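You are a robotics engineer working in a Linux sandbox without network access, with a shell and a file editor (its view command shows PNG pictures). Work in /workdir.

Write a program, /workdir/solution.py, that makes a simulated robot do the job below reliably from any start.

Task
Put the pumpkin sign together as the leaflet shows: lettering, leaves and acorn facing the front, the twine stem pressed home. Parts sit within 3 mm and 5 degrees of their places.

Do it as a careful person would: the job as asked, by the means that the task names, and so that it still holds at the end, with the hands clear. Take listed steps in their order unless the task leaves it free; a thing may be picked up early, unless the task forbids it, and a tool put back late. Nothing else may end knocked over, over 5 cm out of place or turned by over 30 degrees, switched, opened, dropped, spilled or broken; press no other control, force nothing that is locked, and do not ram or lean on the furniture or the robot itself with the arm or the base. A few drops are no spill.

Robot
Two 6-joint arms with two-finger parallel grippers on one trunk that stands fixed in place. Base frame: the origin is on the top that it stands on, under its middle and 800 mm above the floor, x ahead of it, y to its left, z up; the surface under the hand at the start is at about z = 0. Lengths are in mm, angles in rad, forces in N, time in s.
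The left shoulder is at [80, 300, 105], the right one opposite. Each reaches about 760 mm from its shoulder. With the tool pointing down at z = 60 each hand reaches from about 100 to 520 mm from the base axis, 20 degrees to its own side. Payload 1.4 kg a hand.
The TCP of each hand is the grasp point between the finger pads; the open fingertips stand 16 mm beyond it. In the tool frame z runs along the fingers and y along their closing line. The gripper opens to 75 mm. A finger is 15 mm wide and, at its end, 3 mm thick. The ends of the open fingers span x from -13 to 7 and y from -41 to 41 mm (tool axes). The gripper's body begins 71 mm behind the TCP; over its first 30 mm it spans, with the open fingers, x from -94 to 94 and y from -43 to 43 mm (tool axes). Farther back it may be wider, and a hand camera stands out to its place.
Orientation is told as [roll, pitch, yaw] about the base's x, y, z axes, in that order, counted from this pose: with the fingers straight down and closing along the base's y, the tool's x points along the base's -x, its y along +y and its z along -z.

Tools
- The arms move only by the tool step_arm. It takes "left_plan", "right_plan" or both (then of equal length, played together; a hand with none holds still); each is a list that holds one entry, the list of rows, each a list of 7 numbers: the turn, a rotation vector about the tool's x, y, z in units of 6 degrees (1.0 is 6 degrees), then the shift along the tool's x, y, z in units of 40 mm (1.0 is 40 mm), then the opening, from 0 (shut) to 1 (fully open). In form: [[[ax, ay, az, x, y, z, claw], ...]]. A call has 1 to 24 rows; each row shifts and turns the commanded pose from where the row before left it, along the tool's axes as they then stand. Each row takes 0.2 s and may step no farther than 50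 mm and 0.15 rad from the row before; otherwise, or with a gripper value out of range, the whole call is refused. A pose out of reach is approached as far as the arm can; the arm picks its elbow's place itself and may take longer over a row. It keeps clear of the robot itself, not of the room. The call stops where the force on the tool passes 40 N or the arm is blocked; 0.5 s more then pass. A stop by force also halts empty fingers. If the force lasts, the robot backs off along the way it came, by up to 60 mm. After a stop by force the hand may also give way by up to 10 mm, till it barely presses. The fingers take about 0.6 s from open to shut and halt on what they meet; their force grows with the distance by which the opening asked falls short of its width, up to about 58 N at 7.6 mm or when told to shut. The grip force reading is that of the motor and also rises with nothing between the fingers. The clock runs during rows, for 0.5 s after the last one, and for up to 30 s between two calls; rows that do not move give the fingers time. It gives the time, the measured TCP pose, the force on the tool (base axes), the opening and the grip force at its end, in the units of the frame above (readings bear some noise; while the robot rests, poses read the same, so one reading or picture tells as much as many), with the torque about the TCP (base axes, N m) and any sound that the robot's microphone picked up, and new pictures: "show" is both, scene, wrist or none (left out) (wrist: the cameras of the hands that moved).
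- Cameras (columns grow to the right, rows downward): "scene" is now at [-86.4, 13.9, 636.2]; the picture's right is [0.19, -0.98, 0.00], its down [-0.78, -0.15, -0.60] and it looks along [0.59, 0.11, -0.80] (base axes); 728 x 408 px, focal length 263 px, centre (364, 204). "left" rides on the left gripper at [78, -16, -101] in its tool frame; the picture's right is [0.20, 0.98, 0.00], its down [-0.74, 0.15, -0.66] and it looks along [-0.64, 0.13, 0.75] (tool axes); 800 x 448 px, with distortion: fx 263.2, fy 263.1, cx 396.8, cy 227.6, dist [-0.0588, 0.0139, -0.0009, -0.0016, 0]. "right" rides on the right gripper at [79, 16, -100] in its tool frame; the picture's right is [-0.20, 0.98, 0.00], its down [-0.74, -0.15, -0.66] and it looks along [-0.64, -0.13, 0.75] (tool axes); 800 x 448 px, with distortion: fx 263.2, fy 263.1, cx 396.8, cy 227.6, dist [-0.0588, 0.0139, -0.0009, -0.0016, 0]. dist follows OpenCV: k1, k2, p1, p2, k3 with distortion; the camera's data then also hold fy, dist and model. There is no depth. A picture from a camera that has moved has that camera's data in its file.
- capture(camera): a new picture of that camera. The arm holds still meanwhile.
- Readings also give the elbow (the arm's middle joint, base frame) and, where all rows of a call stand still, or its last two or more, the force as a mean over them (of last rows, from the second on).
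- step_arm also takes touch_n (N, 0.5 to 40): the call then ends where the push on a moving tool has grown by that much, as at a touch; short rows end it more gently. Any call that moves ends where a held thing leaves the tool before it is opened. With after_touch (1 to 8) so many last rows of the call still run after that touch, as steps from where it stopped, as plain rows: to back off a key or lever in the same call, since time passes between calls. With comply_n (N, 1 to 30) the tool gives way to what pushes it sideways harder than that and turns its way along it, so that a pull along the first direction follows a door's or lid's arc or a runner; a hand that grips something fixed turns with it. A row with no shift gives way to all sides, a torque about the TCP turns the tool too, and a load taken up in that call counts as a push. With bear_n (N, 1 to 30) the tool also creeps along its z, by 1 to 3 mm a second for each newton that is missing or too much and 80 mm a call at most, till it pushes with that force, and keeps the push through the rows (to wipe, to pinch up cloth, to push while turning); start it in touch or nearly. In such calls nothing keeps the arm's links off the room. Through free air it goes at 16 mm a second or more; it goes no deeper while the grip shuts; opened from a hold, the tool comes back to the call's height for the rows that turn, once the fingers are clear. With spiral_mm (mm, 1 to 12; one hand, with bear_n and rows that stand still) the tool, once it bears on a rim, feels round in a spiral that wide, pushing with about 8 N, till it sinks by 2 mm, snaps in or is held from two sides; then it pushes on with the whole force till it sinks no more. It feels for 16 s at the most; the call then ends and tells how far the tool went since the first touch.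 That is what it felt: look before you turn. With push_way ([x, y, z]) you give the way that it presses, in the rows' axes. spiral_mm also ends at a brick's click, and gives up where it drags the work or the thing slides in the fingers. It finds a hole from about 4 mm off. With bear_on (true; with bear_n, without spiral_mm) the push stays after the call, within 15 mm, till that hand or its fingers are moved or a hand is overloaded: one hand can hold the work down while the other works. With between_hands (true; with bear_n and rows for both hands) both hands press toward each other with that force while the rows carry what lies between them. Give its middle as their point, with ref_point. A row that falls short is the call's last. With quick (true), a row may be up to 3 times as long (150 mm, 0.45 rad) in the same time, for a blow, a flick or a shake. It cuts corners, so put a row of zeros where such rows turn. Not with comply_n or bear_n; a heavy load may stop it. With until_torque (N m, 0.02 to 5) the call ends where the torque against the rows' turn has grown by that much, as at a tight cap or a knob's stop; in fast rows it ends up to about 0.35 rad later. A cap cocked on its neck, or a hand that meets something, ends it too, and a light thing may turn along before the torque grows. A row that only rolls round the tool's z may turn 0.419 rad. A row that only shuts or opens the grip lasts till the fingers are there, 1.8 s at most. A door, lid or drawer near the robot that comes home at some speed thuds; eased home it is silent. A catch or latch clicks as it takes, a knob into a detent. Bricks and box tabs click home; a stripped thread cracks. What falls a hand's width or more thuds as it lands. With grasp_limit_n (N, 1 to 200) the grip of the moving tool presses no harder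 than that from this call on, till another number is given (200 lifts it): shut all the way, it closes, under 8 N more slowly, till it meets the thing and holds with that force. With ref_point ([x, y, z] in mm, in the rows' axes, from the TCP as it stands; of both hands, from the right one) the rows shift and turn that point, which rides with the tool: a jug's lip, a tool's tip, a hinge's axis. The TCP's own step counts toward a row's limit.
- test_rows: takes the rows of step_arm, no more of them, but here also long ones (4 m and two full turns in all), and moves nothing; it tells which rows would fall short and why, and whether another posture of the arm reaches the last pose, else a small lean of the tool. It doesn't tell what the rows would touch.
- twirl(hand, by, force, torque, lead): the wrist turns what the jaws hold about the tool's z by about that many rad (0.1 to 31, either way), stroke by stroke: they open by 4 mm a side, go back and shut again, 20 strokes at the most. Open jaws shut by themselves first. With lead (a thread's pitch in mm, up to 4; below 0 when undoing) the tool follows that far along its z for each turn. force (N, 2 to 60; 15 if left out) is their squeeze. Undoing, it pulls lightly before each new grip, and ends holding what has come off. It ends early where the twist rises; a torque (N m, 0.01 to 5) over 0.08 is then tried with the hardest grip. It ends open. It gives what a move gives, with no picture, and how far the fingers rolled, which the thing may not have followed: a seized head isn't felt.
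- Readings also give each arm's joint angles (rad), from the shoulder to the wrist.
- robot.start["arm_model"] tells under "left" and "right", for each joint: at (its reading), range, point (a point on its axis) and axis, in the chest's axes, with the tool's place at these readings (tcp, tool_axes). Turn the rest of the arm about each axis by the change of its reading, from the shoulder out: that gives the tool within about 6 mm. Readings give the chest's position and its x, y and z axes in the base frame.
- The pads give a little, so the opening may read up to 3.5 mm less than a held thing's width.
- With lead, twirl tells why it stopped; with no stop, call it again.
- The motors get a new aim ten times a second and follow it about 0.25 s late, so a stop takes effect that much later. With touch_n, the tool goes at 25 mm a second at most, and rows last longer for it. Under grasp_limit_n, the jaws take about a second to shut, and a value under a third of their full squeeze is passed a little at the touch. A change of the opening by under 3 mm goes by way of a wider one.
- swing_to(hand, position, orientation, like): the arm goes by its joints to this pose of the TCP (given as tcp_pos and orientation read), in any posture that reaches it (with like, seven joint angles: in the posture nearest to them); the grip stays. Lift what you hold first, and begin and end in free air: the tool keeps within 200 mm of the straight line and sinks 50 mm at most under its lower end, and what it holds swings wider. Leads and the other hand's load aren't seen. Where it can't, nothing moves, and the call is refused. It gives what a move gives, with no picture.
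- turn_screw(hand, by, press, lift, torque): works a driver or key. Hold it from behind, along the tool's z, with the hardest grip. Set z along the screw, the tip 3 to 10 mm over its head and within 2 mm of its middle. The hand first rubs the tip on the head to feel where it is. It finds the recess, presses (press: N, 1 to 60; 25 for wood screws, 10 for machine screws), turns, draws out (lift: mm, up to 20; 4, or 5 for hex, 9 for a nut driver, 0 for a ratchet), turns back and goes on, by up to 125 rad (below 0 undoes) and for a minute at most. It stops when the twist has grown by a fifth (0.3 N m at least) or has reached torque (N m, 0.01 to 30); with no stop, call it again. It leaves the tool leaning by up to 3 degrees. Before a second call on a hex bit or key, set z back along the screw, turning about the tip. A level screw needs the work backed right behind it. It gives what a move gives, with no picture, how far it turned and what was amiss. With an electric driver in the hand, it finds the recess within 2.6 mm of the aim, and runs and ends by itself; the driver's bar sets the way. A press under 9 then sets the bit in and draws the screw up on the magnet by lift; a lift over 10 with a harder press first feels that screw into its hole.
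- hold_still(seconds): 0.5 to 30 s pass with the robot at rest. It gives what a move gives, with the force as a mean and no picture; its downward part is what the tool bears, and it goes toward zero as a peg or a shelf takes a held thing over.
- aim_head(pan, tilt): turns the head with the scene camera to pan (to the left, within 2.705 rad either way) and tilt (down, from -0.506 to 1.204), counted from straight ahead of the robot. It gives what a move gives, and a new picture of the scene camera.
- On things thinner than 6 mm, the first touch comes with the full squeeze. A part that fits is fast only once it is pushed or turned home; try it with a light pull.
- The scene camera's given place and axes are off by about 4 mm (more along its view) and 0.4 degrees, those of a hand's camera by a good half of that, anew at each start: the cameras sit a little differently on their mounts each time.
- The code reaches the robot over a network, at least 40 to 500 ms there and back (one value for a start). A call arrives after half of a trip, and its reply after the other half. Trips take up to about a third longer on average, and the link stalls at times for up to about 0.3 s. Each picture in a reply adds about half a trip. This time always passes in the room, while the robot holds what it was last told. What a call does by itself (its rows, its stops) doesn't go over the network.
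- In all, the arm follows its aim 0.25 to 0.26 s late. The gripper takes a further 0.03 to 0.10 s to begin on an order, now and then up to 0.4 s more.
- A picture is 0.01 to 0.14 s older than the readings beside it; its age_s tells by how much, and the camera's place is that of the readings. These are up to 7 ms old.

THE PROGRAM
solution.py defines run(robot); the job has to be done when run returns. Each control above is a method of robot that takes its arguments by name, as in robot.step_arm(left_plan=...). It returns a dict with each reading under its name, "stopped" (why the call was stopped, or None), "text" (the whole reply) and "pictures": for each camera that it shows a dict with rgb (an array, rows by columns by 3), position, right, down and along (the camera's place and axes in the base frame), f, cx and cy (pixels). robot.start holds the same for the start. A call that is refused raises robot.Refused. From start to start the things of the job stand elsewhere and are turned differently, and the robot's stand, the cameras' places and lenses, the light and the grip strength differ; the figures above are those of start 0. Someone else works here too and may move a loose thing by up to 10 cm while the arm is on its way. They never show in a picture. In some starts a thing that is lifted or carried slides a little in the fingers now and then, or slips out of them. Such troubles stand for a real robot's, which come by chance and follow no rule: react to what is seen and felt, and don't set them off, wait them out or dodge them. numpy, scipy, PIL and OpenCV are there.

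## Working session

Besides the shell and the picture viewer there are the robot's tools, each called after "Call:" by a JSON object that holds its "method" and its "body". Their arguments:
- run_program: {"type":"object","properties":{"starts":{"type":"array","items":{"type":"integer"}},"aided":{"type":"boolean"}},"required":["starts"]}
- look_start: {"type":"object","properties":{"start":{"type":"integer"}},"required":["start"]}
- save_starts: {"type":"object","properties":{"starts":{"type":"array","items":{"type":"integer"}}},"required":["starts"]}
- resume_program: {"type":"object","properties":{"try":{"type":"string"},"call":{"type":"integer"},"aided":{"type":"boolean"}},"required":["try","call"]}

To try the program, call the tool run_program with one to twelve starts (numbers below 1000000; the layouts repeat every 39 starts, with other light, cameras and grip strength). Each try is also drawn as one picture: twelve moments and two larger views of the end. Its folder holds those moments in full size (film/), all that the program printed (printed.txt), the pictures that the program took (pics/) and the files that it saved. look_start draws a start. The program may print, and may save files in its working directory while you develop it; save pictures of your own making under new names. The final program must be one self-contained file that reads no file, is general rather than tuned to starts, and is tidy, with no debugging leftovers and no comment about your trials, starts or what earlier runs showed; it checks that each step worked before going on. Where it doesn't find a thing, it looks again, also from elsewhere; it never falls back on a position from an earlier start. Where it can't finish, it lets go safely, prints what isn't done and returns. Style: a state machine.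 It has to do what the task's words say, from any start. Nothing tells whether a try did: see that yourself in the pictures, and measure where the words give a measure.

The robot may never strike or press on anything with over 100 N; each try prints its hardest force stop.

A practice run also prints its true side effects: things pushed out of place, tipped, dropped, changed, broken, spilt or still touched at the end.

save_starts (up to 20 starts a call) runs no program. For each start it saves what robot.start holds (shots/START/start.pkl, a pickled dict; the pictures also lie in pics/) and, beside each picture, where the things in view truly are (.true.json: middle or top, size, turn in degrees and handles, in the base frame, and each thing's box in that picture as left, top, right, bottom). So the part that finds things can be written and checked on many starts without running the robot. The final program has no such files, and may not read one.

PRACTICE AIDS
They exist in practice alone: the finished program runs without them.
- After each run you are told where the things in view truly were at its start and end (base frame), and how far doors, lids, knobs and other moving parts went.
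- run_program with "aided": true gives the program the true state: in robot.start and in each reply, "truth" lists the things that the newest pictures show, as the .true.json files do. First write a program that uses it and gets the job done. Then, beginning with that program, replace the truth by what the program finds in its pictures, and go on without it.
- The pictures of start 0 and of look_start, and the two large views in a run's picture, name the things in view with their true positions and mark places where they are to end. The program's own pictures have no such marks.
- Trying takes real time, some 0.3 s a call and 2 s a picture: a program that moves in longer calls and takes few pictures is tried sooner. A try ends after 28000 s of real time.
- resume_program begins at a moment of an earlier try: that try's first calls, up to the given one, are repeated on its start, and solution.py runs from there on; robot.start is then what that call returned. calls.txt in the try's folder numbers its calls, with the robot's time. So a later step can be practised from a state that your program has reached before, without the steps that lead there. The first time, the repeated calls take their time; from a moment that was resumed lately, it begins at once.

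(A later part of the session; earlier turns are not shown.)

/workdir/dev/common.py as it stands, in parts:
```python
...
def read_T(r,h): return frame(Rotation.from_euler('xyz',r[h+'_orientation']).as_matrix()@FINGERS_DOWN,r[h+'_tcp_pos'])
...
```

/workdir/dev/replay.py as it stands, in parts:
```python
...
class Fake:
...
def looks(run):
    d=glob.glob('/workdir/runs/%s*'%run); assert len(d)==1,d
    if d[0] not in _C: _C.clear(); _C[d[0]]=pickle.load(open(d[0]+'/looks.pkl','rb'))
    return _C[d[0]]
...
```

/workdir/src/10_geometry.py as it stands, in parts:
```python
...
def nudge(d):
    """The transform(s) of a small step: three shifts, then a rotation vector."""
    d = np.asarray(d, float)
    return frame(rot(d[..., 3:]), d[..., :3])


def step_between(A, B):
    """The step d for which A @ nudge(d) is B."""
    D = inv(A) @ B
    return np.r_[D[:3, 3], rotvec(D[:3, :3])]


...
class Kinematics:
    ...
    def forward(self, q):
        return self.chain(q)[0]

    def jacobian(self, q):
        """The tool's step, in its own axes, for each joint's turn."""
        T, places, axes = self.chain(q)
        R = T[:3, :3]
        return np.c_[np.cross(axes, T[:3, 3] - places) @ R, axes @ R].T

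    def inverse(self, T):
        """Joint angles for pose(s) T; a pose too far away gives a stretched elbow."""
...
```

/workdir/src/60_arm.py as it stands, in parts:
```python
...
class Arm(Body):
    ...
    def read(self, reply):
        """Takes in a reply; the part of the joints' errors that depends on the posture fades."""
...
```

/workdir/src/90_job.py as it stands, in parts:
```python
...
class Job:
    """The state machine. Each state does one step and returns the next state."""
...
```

View /workdir/v/a.jpg

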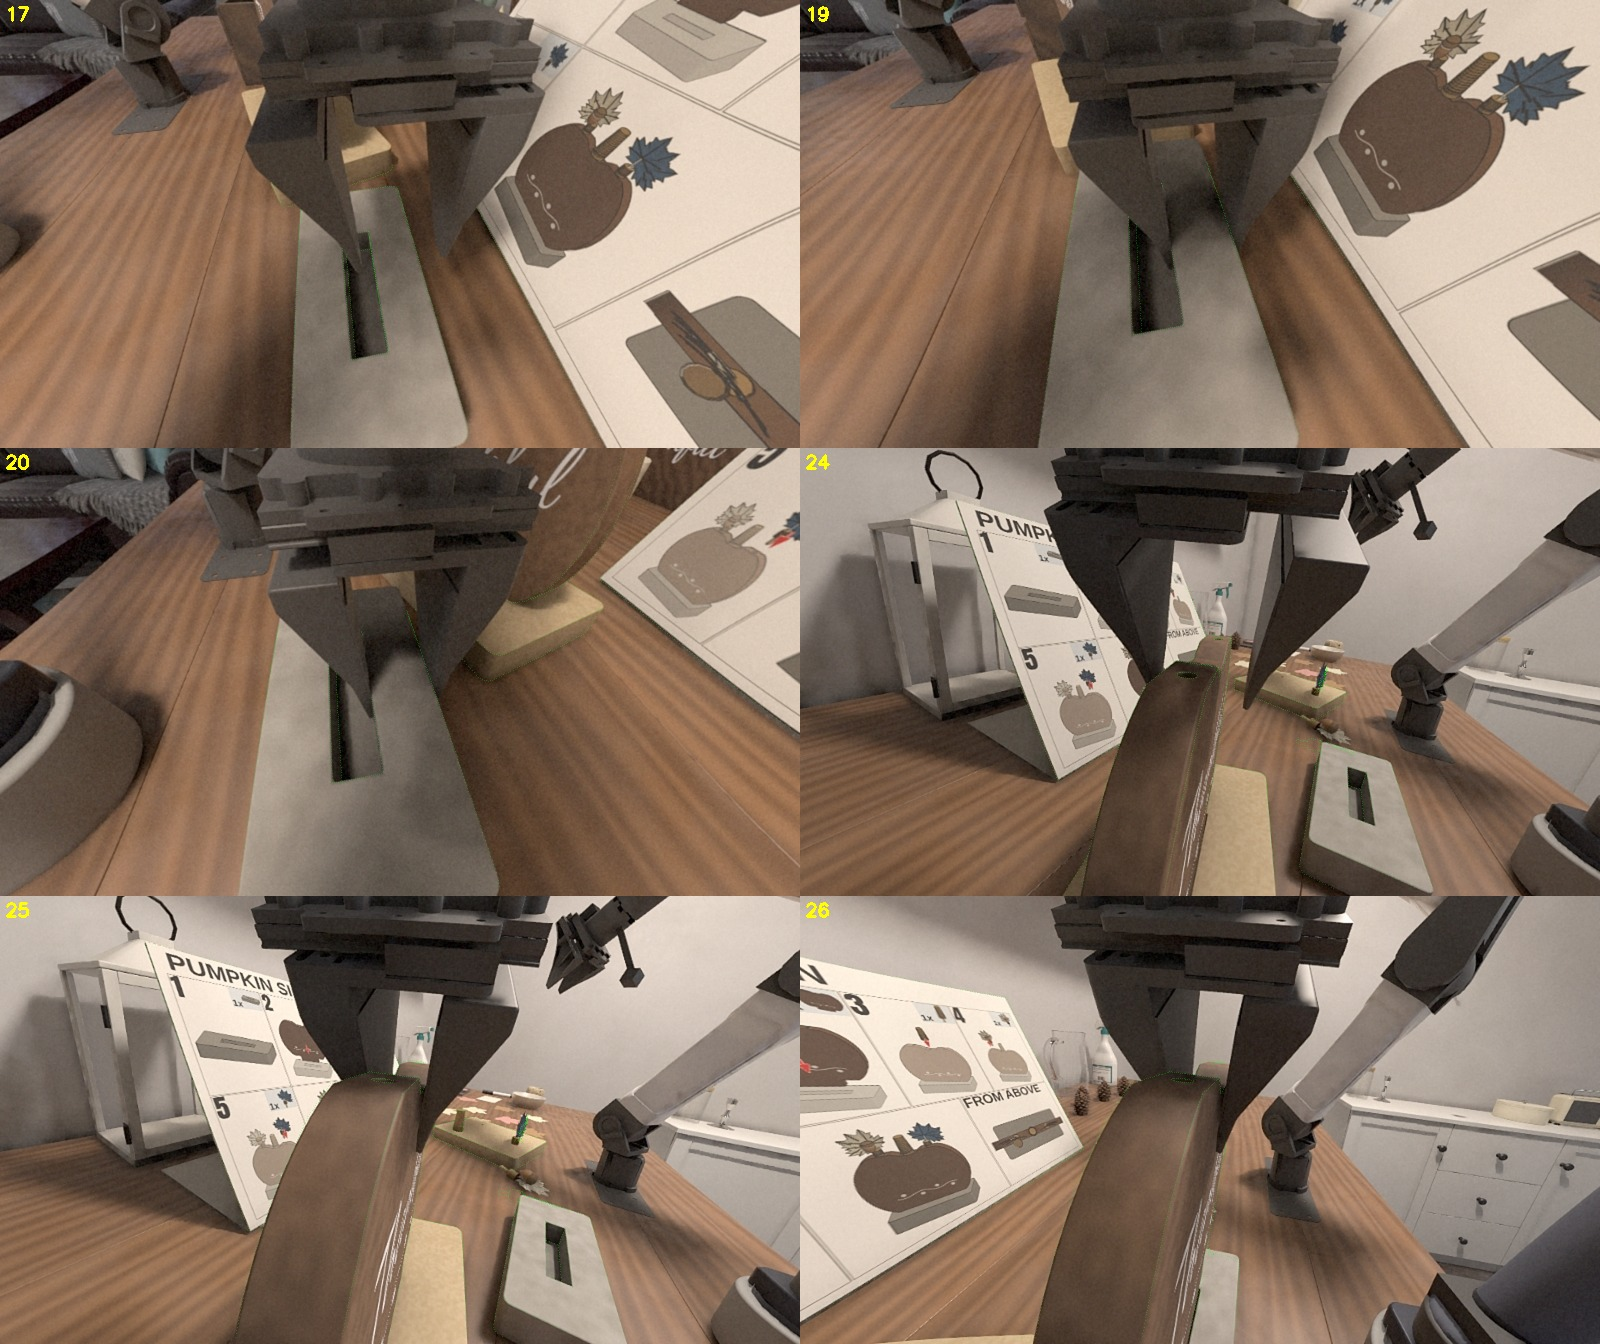

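```bash
cd /workdir; cat > dev/calls.py <<'EOF'
exec(open('/workdir/dev/replay.py').read())
start,L,calls=looks(sys.argv[1]); a,b=int(sys.argv[2]),int(sys.argv[3])
aim={h:read_T(start,h) for h in('left','right')}
for n,name,k,r in calls:
    for h in aim:
        if h+'_plan' in k:
            for row in k[h+'_plan'][0]: aim[h]=aim[h]@nudge(np.r_[np.array(row[3:6])*40,np.array(row[:3])*math.radians(6)])
            if a<=n<=b:
                T=read_T(r,h); print(n,h[0],len(k[h+'_plan'][0]),'t%.1f'%r['t'],'pos',T[:3,3].round(1),'lag',(T-aim[h])[:3,3].round(1),np.degrees(T[:3,:3]@step_between(aim[h],T)[3:]).round(1),'F',r[h+'_wrist_force'],'w',r[h+'_width'],r['stopped'] or '')
EOF
python dev/calls.py 014 69 124; head -5 runs/014_start0/calls.txt | cut -c1-200
```

```text
69 r 1 t197.8 pos [353.6 -83.4  42. ] lag [1.4 0.3 6.8] [ 0.2 -0.7 -0.5] F [0.3, 0.0, 1.3] w 41.8 
70 r 1 t198.7 pos [354.6 -82.5  34.2] lag [2.4 1.3 6.2] [ 0.2 -0.7 -0.5] F [1.5, 0.7, 1.8] w 41.8 
71 r 1 t199.6 pos [353.2 -83.5  31.8] lag [2.2 1.3 5. ] [ 0.  -0.7 -0.5] F [0.5, 0.7, 1.1] w 41.8 
72 r 6 t201.7 pos [353.3 -83.8  30.9] lag [2.3 1.  4.1] [ 0.  -0.7 -0.4] F [1.6, 0.8, 2.4] w 29.2 
73 r 1 t202.7 pos [352.3 -84.1  31.1] lag [ 0.9  0.6 -2. ] [ 0.2 -0.6 -0.3] F [-3.9, -4.7, -3.1] w 29.2 
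74 r 1 t203.6 pos [352.3 -85.4  31.8] lag [ 0.3 -0.9 -9.3] [ 0.1 -0.2 -0.2] F [-5.8, -4.9, -8.1] w 29.2 
75 r 1 t204.6 pos [352.9 -82.8  36.6] lag [  0.3   0.8 -12.4] [ 0.5  0.2 -0.1] F [-5.5, -4.5, -9.4] w 29.2 
78 r 10 t209.2 pos [197.4   6.8  38.6] lag [  1.8   3.5 -11.2] [0.5 0.2 0.4] F [-0.6, -1.1, -6.4] w 29.2 
79 r 1 t210.1 pos [196.9   6.8  37.8] lag [  1.3   3.8 -11.2] [0.7 0.3 0.4] F [0.7, -0.9, -6.3] w 29.2 
80 r 1 t211.1 pos [195.9   1.9  39.1] lag [  1.2   1.8 -17.8] [-0.1  0.1  0.2] F [0.5, 0.0, -9.0] w 29.2 
81 r 1 t211.9 pos [196.3   3.6  42.3] lag [  0.9   0.5 -21.1] [-0.9  0.3  0.3] F [-0.7, -2.8, -10.1] w 29.2 
82 r 1 t213.0 pos [197.4   5.1  45.3] lag [  1.6   0.  -22.4] [-1.6  0.4  0. ] F [-0.9, -1.7, -11.2] w 29.2 
83 r 1 t213.9 pos [196.5   5.2  45.8] lag [  1.6   0.7 -23.7] [-1.7  0.4 -0.1] F [3.6, 6.9, -9.7] w 29.2 
84 r 1 t214.8 pos [196.6   5.5  46.6] lag [  1.9   1.6 -22.3] [-1.3  0.3 -0.1] F [0.7, 4.2, -9.2] w 29.2 
85 r 1 t215.8 pos [196.4   5.6  46.5] lag [  1.9   2.  -22.1] [-1.3  0.2 -0.1] F [1.8, 3.3, -7.7] w 29.2 
86 r 1 t216.6 pos [196.5   5.5  46.6] lag [  1.9   2.3 -21.7] [-1.2  0.2 -0.1] F [2.5, 4.6, -9.2] w 29.2 
87 r 1 t217.5 pos [196.5   5.5  46.6] lag [  2.    2.6 -21.5] [-1.2  0.2 -0.1] F [1.7, 4.3, -8.7] w 29.2 
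90 r 1 t220.4 pos [197.5   7.4  40.4] lag [  2.2   2.3 -16.1] [-0.9  0.  -0.2] F [1.3, 2.4, -7.3] w 29.2 
91 r 1 t221.4 pos [195.5   3.9  35. ] lag [  1.2   1.  -19. ] [-0.9 -0.  -0.2] F [1.5, -0.9, -8.9] w 29.2 
92 r 1 t222.2 pos [195.5   3.9  35.1] lag [  0.3  -0.5 -20.1] [-1.2 -0.  -0.2] F [-1.1, -4.6, -10.7] w 29.2 
93 r 1 t223.1 pos [196.9   5.2  36.6] lag [  0.8  -0.9 -19.8] [-1.2  0.1 -0.1] F [-1.5, -5.4, -10.4] w 29.2 
94 r 3 t224.4 pos [198.4   8.4  35.8] lag [ 2.   1.5 -8.5] [-0.4 -0.2 -0.2] F [1.7, 5.4, -2.1] w 29.2 
95 r 1 t225.3 pos [198.3   8.1  36.3] lag [ -0.2  -2.2 -18.9] [-1.7  0.2 -0.2] F [-0.6, -1.9, -10.6] w 29.2 
96 r 3 t226.7 pos [199.   11.1  51.6] lag [ 0.5  0.8 -3.6] [-0.2 -0.3  0.1] F [0.3, 2.0, -0.3] w 42.2 
97 r 5 t228.4 pos [197.2   6.  109. ] lag [-0.  -1.4 -7.1] [-0.7 -0.  -0.1] F [1.0, -1.2, -2.8] w 42.2 
100 r 24 t235.9 pos [ 261.5 -401.3  340.1] lag [ 3.7 -0.  -2.3] [-0.2  0.2  0.4] F [1.3, 2.3, -0.3] w 42.2 
101 r 2 t236.9 pos [ 231.  -419.1  354.9] lag [ 2.8 -2.2 -1.3] [-0.2  0.2  0.4] F [1.5, 2.0, -2.2] w 42.2 
102 l 13 t240.3 pos [280.2 140.6 220.8] lag [-0.3  2.3  3.6] [ 0.6 -0.6  0.1] F [1.2, 1.7, 3.3] w 0.0 
105 l 3 t243.8 pos [279.6 140.3 220.3] lag [-0.9  2.   3.1] [ 0.4 -0.4  0.1] F [0.4, 0.8, 1.3] w 44.5 
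106 l 23 t249.2 pos [278.7 169.2 185.4] lag [ 0.8 -0.8  5.2] [-0.7 -0.8  0.1] F [0.3, 0.7, 0.9] w 44.5 
107 l 1 t250.1 pos [278.8 169.3 185. ] lag [-0.2 -0.2  2.6] [-0.4 -0.2  0.1] F [-1.0, 0.2, -0.3] w 44.5 
108 l 1 t250.9 pos [278.9 169.1 184.7] lag [-0.2 -0.5  4.1] [-0.7 -0.3  0.2] F [-0.3, 0.4, 2.8] w 44.5 
109 l 1 t251.8 pos [278.6 170.  182.6] lag [-0.5  0.2  3.6] [-0.5 -0.3  0.3] F [-1.2, -0.5, 2.6] w 44.5 
112 l 2 t261.6 pos [283.4 159.  160.7] lag [-0.3  1.8  5.1] [-0.3 -0.6  0. ] F [-2.8, 0.0, -0.7] w 44.5 
113 l 1 t262.6 pos [283.4 157.8 159.2] lag [-0.7  2.4  3.9] [ 0.  -0.5 -0.1] F [2.8, 0.2, 3.7] w 44.5 
116 l 1 t273.0 pos [285.6 150.2 149.7] lag [0.1 1.7 4.8] [-0.4 -0.7 -0.2] F [1.5, -0.3, 2.4] w 44.5 
117 l 1 t273.9 pos [285.9 146.1 144.2] lag [-0.7  1.3  5. ] [-0.5 -0.5 -0.3] F [0.6, -0.1, 3.3] w 44.5 
118 l 6 t276.3 pos [286.5 146.3 143.1] lag [-0.1  1.5  3.9] [-0.3 -0.3  0. ] F [0.9, -0.9, 3.0] w 17.7 
119 l 1 t277.2 pos [286.2 146.5 143.8] lag [-0.2  1.4 -3. ] [-0.1 -0.1  0.1] F [-1.3, 1.9, -4.5] w 17.7 
120 l 1 t278.2 pos [286.  147.8 150.2] lag [-0.7  2.8 -4.6] [0.4 0.2 0.2] F [-3.2, 1.0, -5.8] w 17.7 
121 l 1 t279.1 pos [285.5 147.7 156.6] lag [-1.5  3.6 -6.2] [0.7 0.4 0.2] F [-1.7, 2.3, -4.8] w 17.7 
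122 l 1 t279.9 pos [284.3 148.3 163.6] lag [-3.3  4.9 -7.3] [1.2 1.1 0.2] F [-4.2, 1.4, -6.3] w 17.7 
1 1.2 s aim_head
2 5.8 s step_arm
3 7.0 s hold_still
4 7.2 s capture
5 9.8 s step_arm
```

```bash
cd /workdir; cat > dev/fr1.py <<'EOF'
exec(open('/workdir/dev/replay.py').read())
def joint_log(run):
    start,L,calls=looks(run); job=Job(Fake(start)); K={a.name:a.kinematics for a in job.arms}
    aim={h:read_T(start,h) for h in K}; prev={h:K[h].inverse(aim[h]) for h in K}; out=[]
    for n,name,k,r in calls:
        for h in aim:
            if h+'_plan' in k:
                A=[K[h].inverse(aim[h])]
                for row in k[h+'_plan'][0]: aim[h]=aim[h]@nudge(np.r_[np.array(row[3:6])*40,np.array(row[:3])*math.radians(6)]); A.append(K[h].inverse(aim[h]))
                q=K[h].inverse(read_T(r,h)); out.append((n,h,np.array(A),prev[h],q,r)); prev[h]=q
                if r['stopped'] or 'out of reach' in r['text']: aim[h]=read_T(r,h)
    return out,K
if __name__=='__main__':
  np.set_printoptions(precision=1,formatter={'float':lambda x:'%6.1f'%x})
  for n,h,A,p,q,r in joint_log(sys.argv[1])[0]:
    if int(sys.argv[2])<=n<=int(sys.argv[3]): print('%3d'%n,h[0],'daim',(A[-1]-A[-2])*1e3,'moved',np.clip((q-p)*1e3,-99,99),'lead',(A[-1]-q)*1e3)
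EOF
python dev/fr1.py 014 1 118 | grep -v "^ [789][0-9]"
```

```text
  2 l daim [  67.3  -12.9    0.5   -9.4   -1.5    1.0] moved [  99.0  -99.0  -99.0  -30.6  -19.0    6.7] lead [  13.7   -3.3   -1.0   -7.3   14.0    5.2]
  5 l daim [   0.0    0.0    0.0    0.0    0.0    0.0] moved [  12.8   -2.3    2.0   -3.7   14.1    2.3] lead [   0.9   -1.0   -3.0   -3.5   -0.1    2.9]
  6 r daim [ -67.3  -56.9   35.1  -12.4    1.3   -0.8] moved [ -99.0  -99.0   99.0  -99.0   17.2   -4.0] lead [ -10.0   -6.1   11.6  -13.1  -10.0   -5.9]
  9 r daim [   0.0    0.0    0.0    0.0    0.0    0.0] moved [   2.3   -1.9    3.0   -3.1    1.5    2.5] lead [ -12.3   -4.2    8.5  -10.0  -11.5   -8.5]
 14 r daim [ -26.5    0.0   68.2  -27.1  -43.8   29.1] moved [ -99.0   -0.7   99.0  -99.0  -99.0   99.0] lead [  -4.8    1.5   12.2  -16.8  -10.4    5.9]
 17 r daim [  37.8   19.7   22.4   16.1   33.2  -69.8] moved [  99.0   19.6  -99.0   21.0   99.0  -99.0] lead [   4.0   -1.1    9.3    9.1    9.3   -2.0]
 18 r daim [  37.8   19.7   22.4   16.1   33.2  -69.8] moved [  36.4   17.0   22.0   17.0   29.4  -69.4] lead [   5.4    1.5    9.7    8.2   13.0   -2.4]
 21 r daim [ -35.2   -2.5  -61.0   25.7   13.0   69.4] moved [ -99.0  -38.7  -99.0   99.0   99.0   99.0] lead [ -19.0    4.2  -13.7    9.0  -11.2   -3.3]
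 24 r daim [   3.8   57.3   15.1   -7.9  -43.2   67.4] moved [  39.6   99.0   99.0  -87.5  -99.0   99.0] lead [   2.1    8.7    7.5   -7.4  -11.3    6.1]
 27 r daim [ -64.4   13.5   -4.5  -54.2  -22.2  -28.8] moved [ -99.0   46.3   -7.3  -99.0  -74.3  -99.0] lead [  -2.7    7.1   -9.3   -5.7  -14.5   -6.4]
 30 r daim [  67.1   -6.2    1.1   17.4   15.0   16.4] moved [  99.0  -74.7   14.8   99.0   99.0   99.0] lead [   3.8  -12.8    0.1   16.9    6.4    7.3]
 33 r daim [  16.2  -44.1   65.7  -48.2  -20.3  -28.0] moved [  99.0  -99.0   99.0  -99.0  -99.0  -99.0] lead [   6.1   -4.2    7.3   -8.9   -9.2   -2.3]
 36 r daim [ -59.8   -2.5  -68.9   46.2   40.2  -32.3] moved [ -99.0  -38.6  -99.0   99.0   99.0  -99.0] lead [  -1.2   -1.3   -5.6    1.2    0.7   -5.8]
 37 l daim [ -67.6   15.4   -3.7  -30.3  -14.5  -23.9] moved [ -99.0   99.0  -70.5  -99.0  -99.0  -99.0] lead [  -7.9    9.7  -16.1  -10.7   -8.0   -6.9]
 38 l daim [ -29.8   67.8    6.8  -12.1   19.7  -20.7] moved [ -99.0   99.0   52.2  -99.0   99.0  -99.0] lead [  -5.3   17.4   -3.8   -5.3    6.4   -5.8]
 41 l daim [  68.3   -3.6   -6.5   16.5  -13.9   32.0] moved [  99.0  -99.0   93.6   99.0   99.0   99.0] lead [   0.8   -2.7  -13.3   11.9   -7.3    2.4]
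 42 l daim [  68.3   -3.6   -6.5   16.5  -13.9   32.0] moved [  99.0  -47.4  -68.0   99.0  -99.0   99.0] lead [  11.0    1.7  -23.8   20.0    7.9   13.0]
 45 r daim [  15.3   65.6    2.3   -0.5  -61.9   26.8] moved [  99.0   99.0   33.4  -12.6  -99.0   99.0] lead [   1.2   18.9   -6.7    5.7  -10.3    4.2]
 48 r daim [  46.5  -11.7   35.0  -32.1   46.5  -62.5] moved [  99.0  -97.0   99.0  -99.0   99.0  -99.0] lead [   5.3   -5.9    5.4   -9.6    8.9   -7.0]
 51 r daim [  -2.1    1.6    7.6   15.1    5.5  -68.9] moved [  76.5  -29.0   80.2   99.0  -22.9  -99.0] lead [  -4.9    7.5    1.6   11.1   10.8   -6.6]
 54 r daim [  11.3    1.5   -5.6   -2.0   10.6   69.1] moved [  99.0   24.8  -99.0  -47.7   99.0   99.0] lead [   1.1   11.6  -19.6    2.4    7.2    4.1]
 55 r daim [  11.3    1.5   -5.6   -2.0   10.6   69.1] moved [  99.0   18.9  -67.1  -18.8   99.0   99.0] lead [   5.3    8.7  -14.0   -0.5    7.3    7.5]
 58 r daim [   0.0    0.0    0.0    0.0    0.0    0.0] moved [   0.3   -1.1    0.9   -2.0   -0.5   -1.8] lead [   5.0    9.8  -14.8    1.5    7.8    9.3]
 59 r daim [   9.7   12.5   -9.4   -0.9   -0.5  -67.8] moved [  99.0   99.0  -99.0  -20.1   -7.2  -99.0] lead [   1.9   11.2  -10.8   -0.8   -5.5   -3.2]
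 60 r daim [   9.7   12.5   -9.4   -0.9   -0.5  -67.8] moved [  19.4   25.3  -22.3   -3.5   -0.6  -99.0] lead [   1.9   10.8   -7.4    0.9   -6.0   -5.2]
 61 r daim [  -0.3    1.1   -0.2   -0.8    2.5    0.2] moved [  -1.1    1.2   -1.4    1.6   -1.4   -1.1] lead [   2.8   10.7   -6.1   -1.5   -2.1   -3.9]
 62 r daim [   2.0    7.5   -4.3   -1.0   -1.5   -2.7] moved [   1.7    3.0    1.2   -4.2   -0.0   -0.3] lead [   3.1   15.2  -11.6    1.7   -3.5   -6.3]
 65 r daim [   0.6    6.5   37.6  -46.2   -0.1    0.2] moved [   4.2   15.4   58.5  -84.4    0.4    2.1] lead [   0.1   10.8    7.8   -6.9   -4.2   -8.1]
 66 r daim [  -1.6    3.3    8.9   -4.3   -1.7   -3.8] moved [  -1.1    3.2   13.2   -7.2   -1.8   -2.1] lead [  -0.4   10.9    3.5   -4.1   -4.0   -9.9]
 69 r daim [  -0.4    8.7   36.5  -47.7   -1.1    1.0] moved [  -0.7    8.4   28.6  -40.6    0.6   -0.8] lead [  -0.1   11.2   11.4  -11.2   -5.7   -8.1]
100 r daim [ -69.0  -34.2   -1.7    1.8    0.3   14.8] moved [ -99.0  -99.0  -30.2   29.7   13.5   99.0] lead [ -12.5   -4.1  -10.7   12.6   -7.4   -0.5]
101 r daim [ -69.0  -34.2   -1.7    1.8    0.3   14.8] moved [ -99.0  -66.8   -7.4    4.7  -12.8   19.1] lead [   4.0   -5.6   -6.7   11.5    6.0   10.1]
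102 l daim [ -65.7   17.7   34.6  -19.0   36.4  -51.4] moved [ -99.0   99.0   99.0  -99.0   99.0  -99.0] lead [  -2.1    4.2   15.5  -15.6   11.0   -6.6]
105 l daim [   0.0    0.0    0.0    0.0    0.0    0.0] moved [   0.1   -1.7    4.2   -1.9    3.1   -1.5] lead [  -2.2    5.9   11.2  -13.8    7.9   -5.1]
106 l daim [  -0.4   24.8   11.5   18.0  -12.6   62.6] moved [ -99.0   39.8  -17.2   99.0  -12.5   99.0] lead [  -1.9    9.1    9.1    0.9   -5.4    2.9]
107 l daim [   0.7   -3.3   -3.7   -3.4    1.7   -1.1] moved [   2.1    2.0   -0.0    0.7    2.4    0.5] lead [  -3.3    3.8    5.4   -3.2   -6.2    1.3]
108 l daim [  -2.3    2.7    3.8   -2.3   -4.3    0.9] moved [  -0.7    0.3    1.1   -1.7   -0.3   -0.7] lead [  -4.9    6.2    8.1   -3.9  -10.2    3.0]
109 l daim [  -1.8    2.5    3.0   -1.1   -4.1    1.4] moved [  -2.8    1.5    4.6   -0.3   -8.9   -0.0] lead [  -3.9    7.3    6.6   -4.7   -5.5    4.4]
112 l daim [ -23.3   12.3   37.7  -55.8  -10.9  -23.7] moved [ -44.2   17.9   74.8  -99.0  -24.1  -38.0] lead [  -7.3   10.9    9.9  -12.5   -3.6   -6.4]
113 l daim [  -2.5    2.2    0.9   -6.3    4.1   -6.4] moved [  -3.6    3.7    3.0   -4.8    0.5   -3.1] lead [  -6.3    9.4    7.9  -14.0    0.0   -9.7]
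116 l daim [ -24.5   10.2   35.2  -55.3   -9.8  -26.0] moved [ -22.5    7.4   36.2  -60.0   -3.8  -24.7] lead [  -8.2   12.2    6.9   -9.3   -6.0  -11.0]
117 l daim [ -12.5    7.0   18.0  -31.0   -5.0  -12.5] moved [ -13.4    7.4   16.9  -27.0   -2.4  -12.3] lead [  -7.3   11.8    8.0  -13.3   -8.6  -11.2]
118 l daim [   0.0    0.0    0.0    0.0    0.0    0.0] moved [   0.2    4.0    0.3   -2.1   -3.5   -5.7] lead [  -7.4    7.8    7.7  -11.2   -5.1   -5.5]
```

```bash
cd /workdir; cat > dev/fr2.py <<'EOF'
exec(open('/workdir/dev/fr1.py').read().split("if __name__")[0])
out,K=joint_log('014'); Ls=[];Ts=[];G=[]
for n,h,A,p,q,r in out:
    k=K[h]; T=k.forward(q); J=k.jacobian(q); R=T[:3,:3]
    w=np.r_[R.T@np.array(r[h+'_wrist_force'])/1e3,R.T@np.array(r[h+'_wrist_torque'])]
    Ls.append(A[-1]-q); Ts.append(-J.T@w); G.append(J[:3].T@(R.T@Z)/1e3)
Ls=np.array(Ls);Ts=np.array(Ts);G=np.array(G);N=np.array([o[0] for o in out])
kp=(Ls*Ts).sum(0)/(Ls*Ls).sum(0); print(kp,[np.corrcoef(Ls[:,i],Ts[:,i])[0,1] for i in range(6)])
m=(N>=78)&(N<=93); print('foot',Ls[m].mean(0)*1e3,Ts[m].mean(0),G[m].mean(0))
m=(N>=125); print('board',Ls[m].mean(0)*1e3,Ts[m].mean(0),G[m].mean(0))
m=(N<72)|((N>96)&(N<118)); print('free',Ls[m].mean(0)*1e3,Ls[m].std(0)*1e3,Ts[m].mean(0),Ts[m].std(0))
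EOF
python dev/fr2.py; python dev/calls.py 014 125 134
```

```text
[24.74  60.146 74.58   9.436 -0.135  6.081] [np.float64(0.46953102296007454), np.float64(0.775463639021409), np.float64(0.7615233362239346), np.float64(0.3452752786277021), np.float64(-0.043867984528430104), np.float64(0.32243987264882723)]
foot [  1.242 -38.    -26.928  49.381  -2.336   1.55 ] [ 0.123 -2.667 -1.509  0.626 -0.094  0.023] [ 0.    -0.314 -0.205  0.039  0.019 -0.001]
board [ -6.661  -0.595 -14.424 -27.927  -1.787  -5.29 ] [-0.077 -0.966 -1.64  -0.797  0.107  0.001] [ 0.    -0.286 -0.329 -0.082  0.022 -0.001]
free [-1.134  4.914 -0.071 -2.073 -1.812 -1.975] [ 6.099  7.134 10.967  9.554  7.875  6.339] [ 0.053  0.047 -0.026 -0.108 -0.044 -0.005] [0.384 0.484 0.973 0.608 0.205 0.114]
125 l 10 t287.1 pos [173.2  19.1 187.7] lag [-1.2  7.  -3. ] [ 1.3  0.6 -0.1] F [1.6, -1.8, 0.5] w 17.7 
126 l 1 t288.0 pos [173.1  18.9 187.2] lag [-1.5  7.  -4.1] [ 1.5  0.7 -0.2] F [0.7, 0.9, -0.3] w 17.7 
127 l 1 t288.9 pos [173.7  15.8 187.6] lag [-1.9  8.7 -6.7] [2.  1.  0.2] F [-0.4, 2.2, -3.1] w 17.7 
128 l 1 t289.7 pos [173.2  14.7 187.7] lag [-3.  10.3 -9.3] [2.7 1.2 0.1] F [-1.2, 3.4, -5.4] w 17.7 
129 l 1 t290.6 pos [174.6  12.4 189.3] lag [ -2.5   9.9 -10.4] [2.8 1.3 0.3] F [-2.7, 4.8, -7.9] w 17.7 
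130 l 1 t291.5 pos [175.3  10.5 190.5] lag [ -1.8   8.2 -10.7] [2.7 1.3 0.2] F [-0.4, 2.5, -6.7] w 17.7 
```

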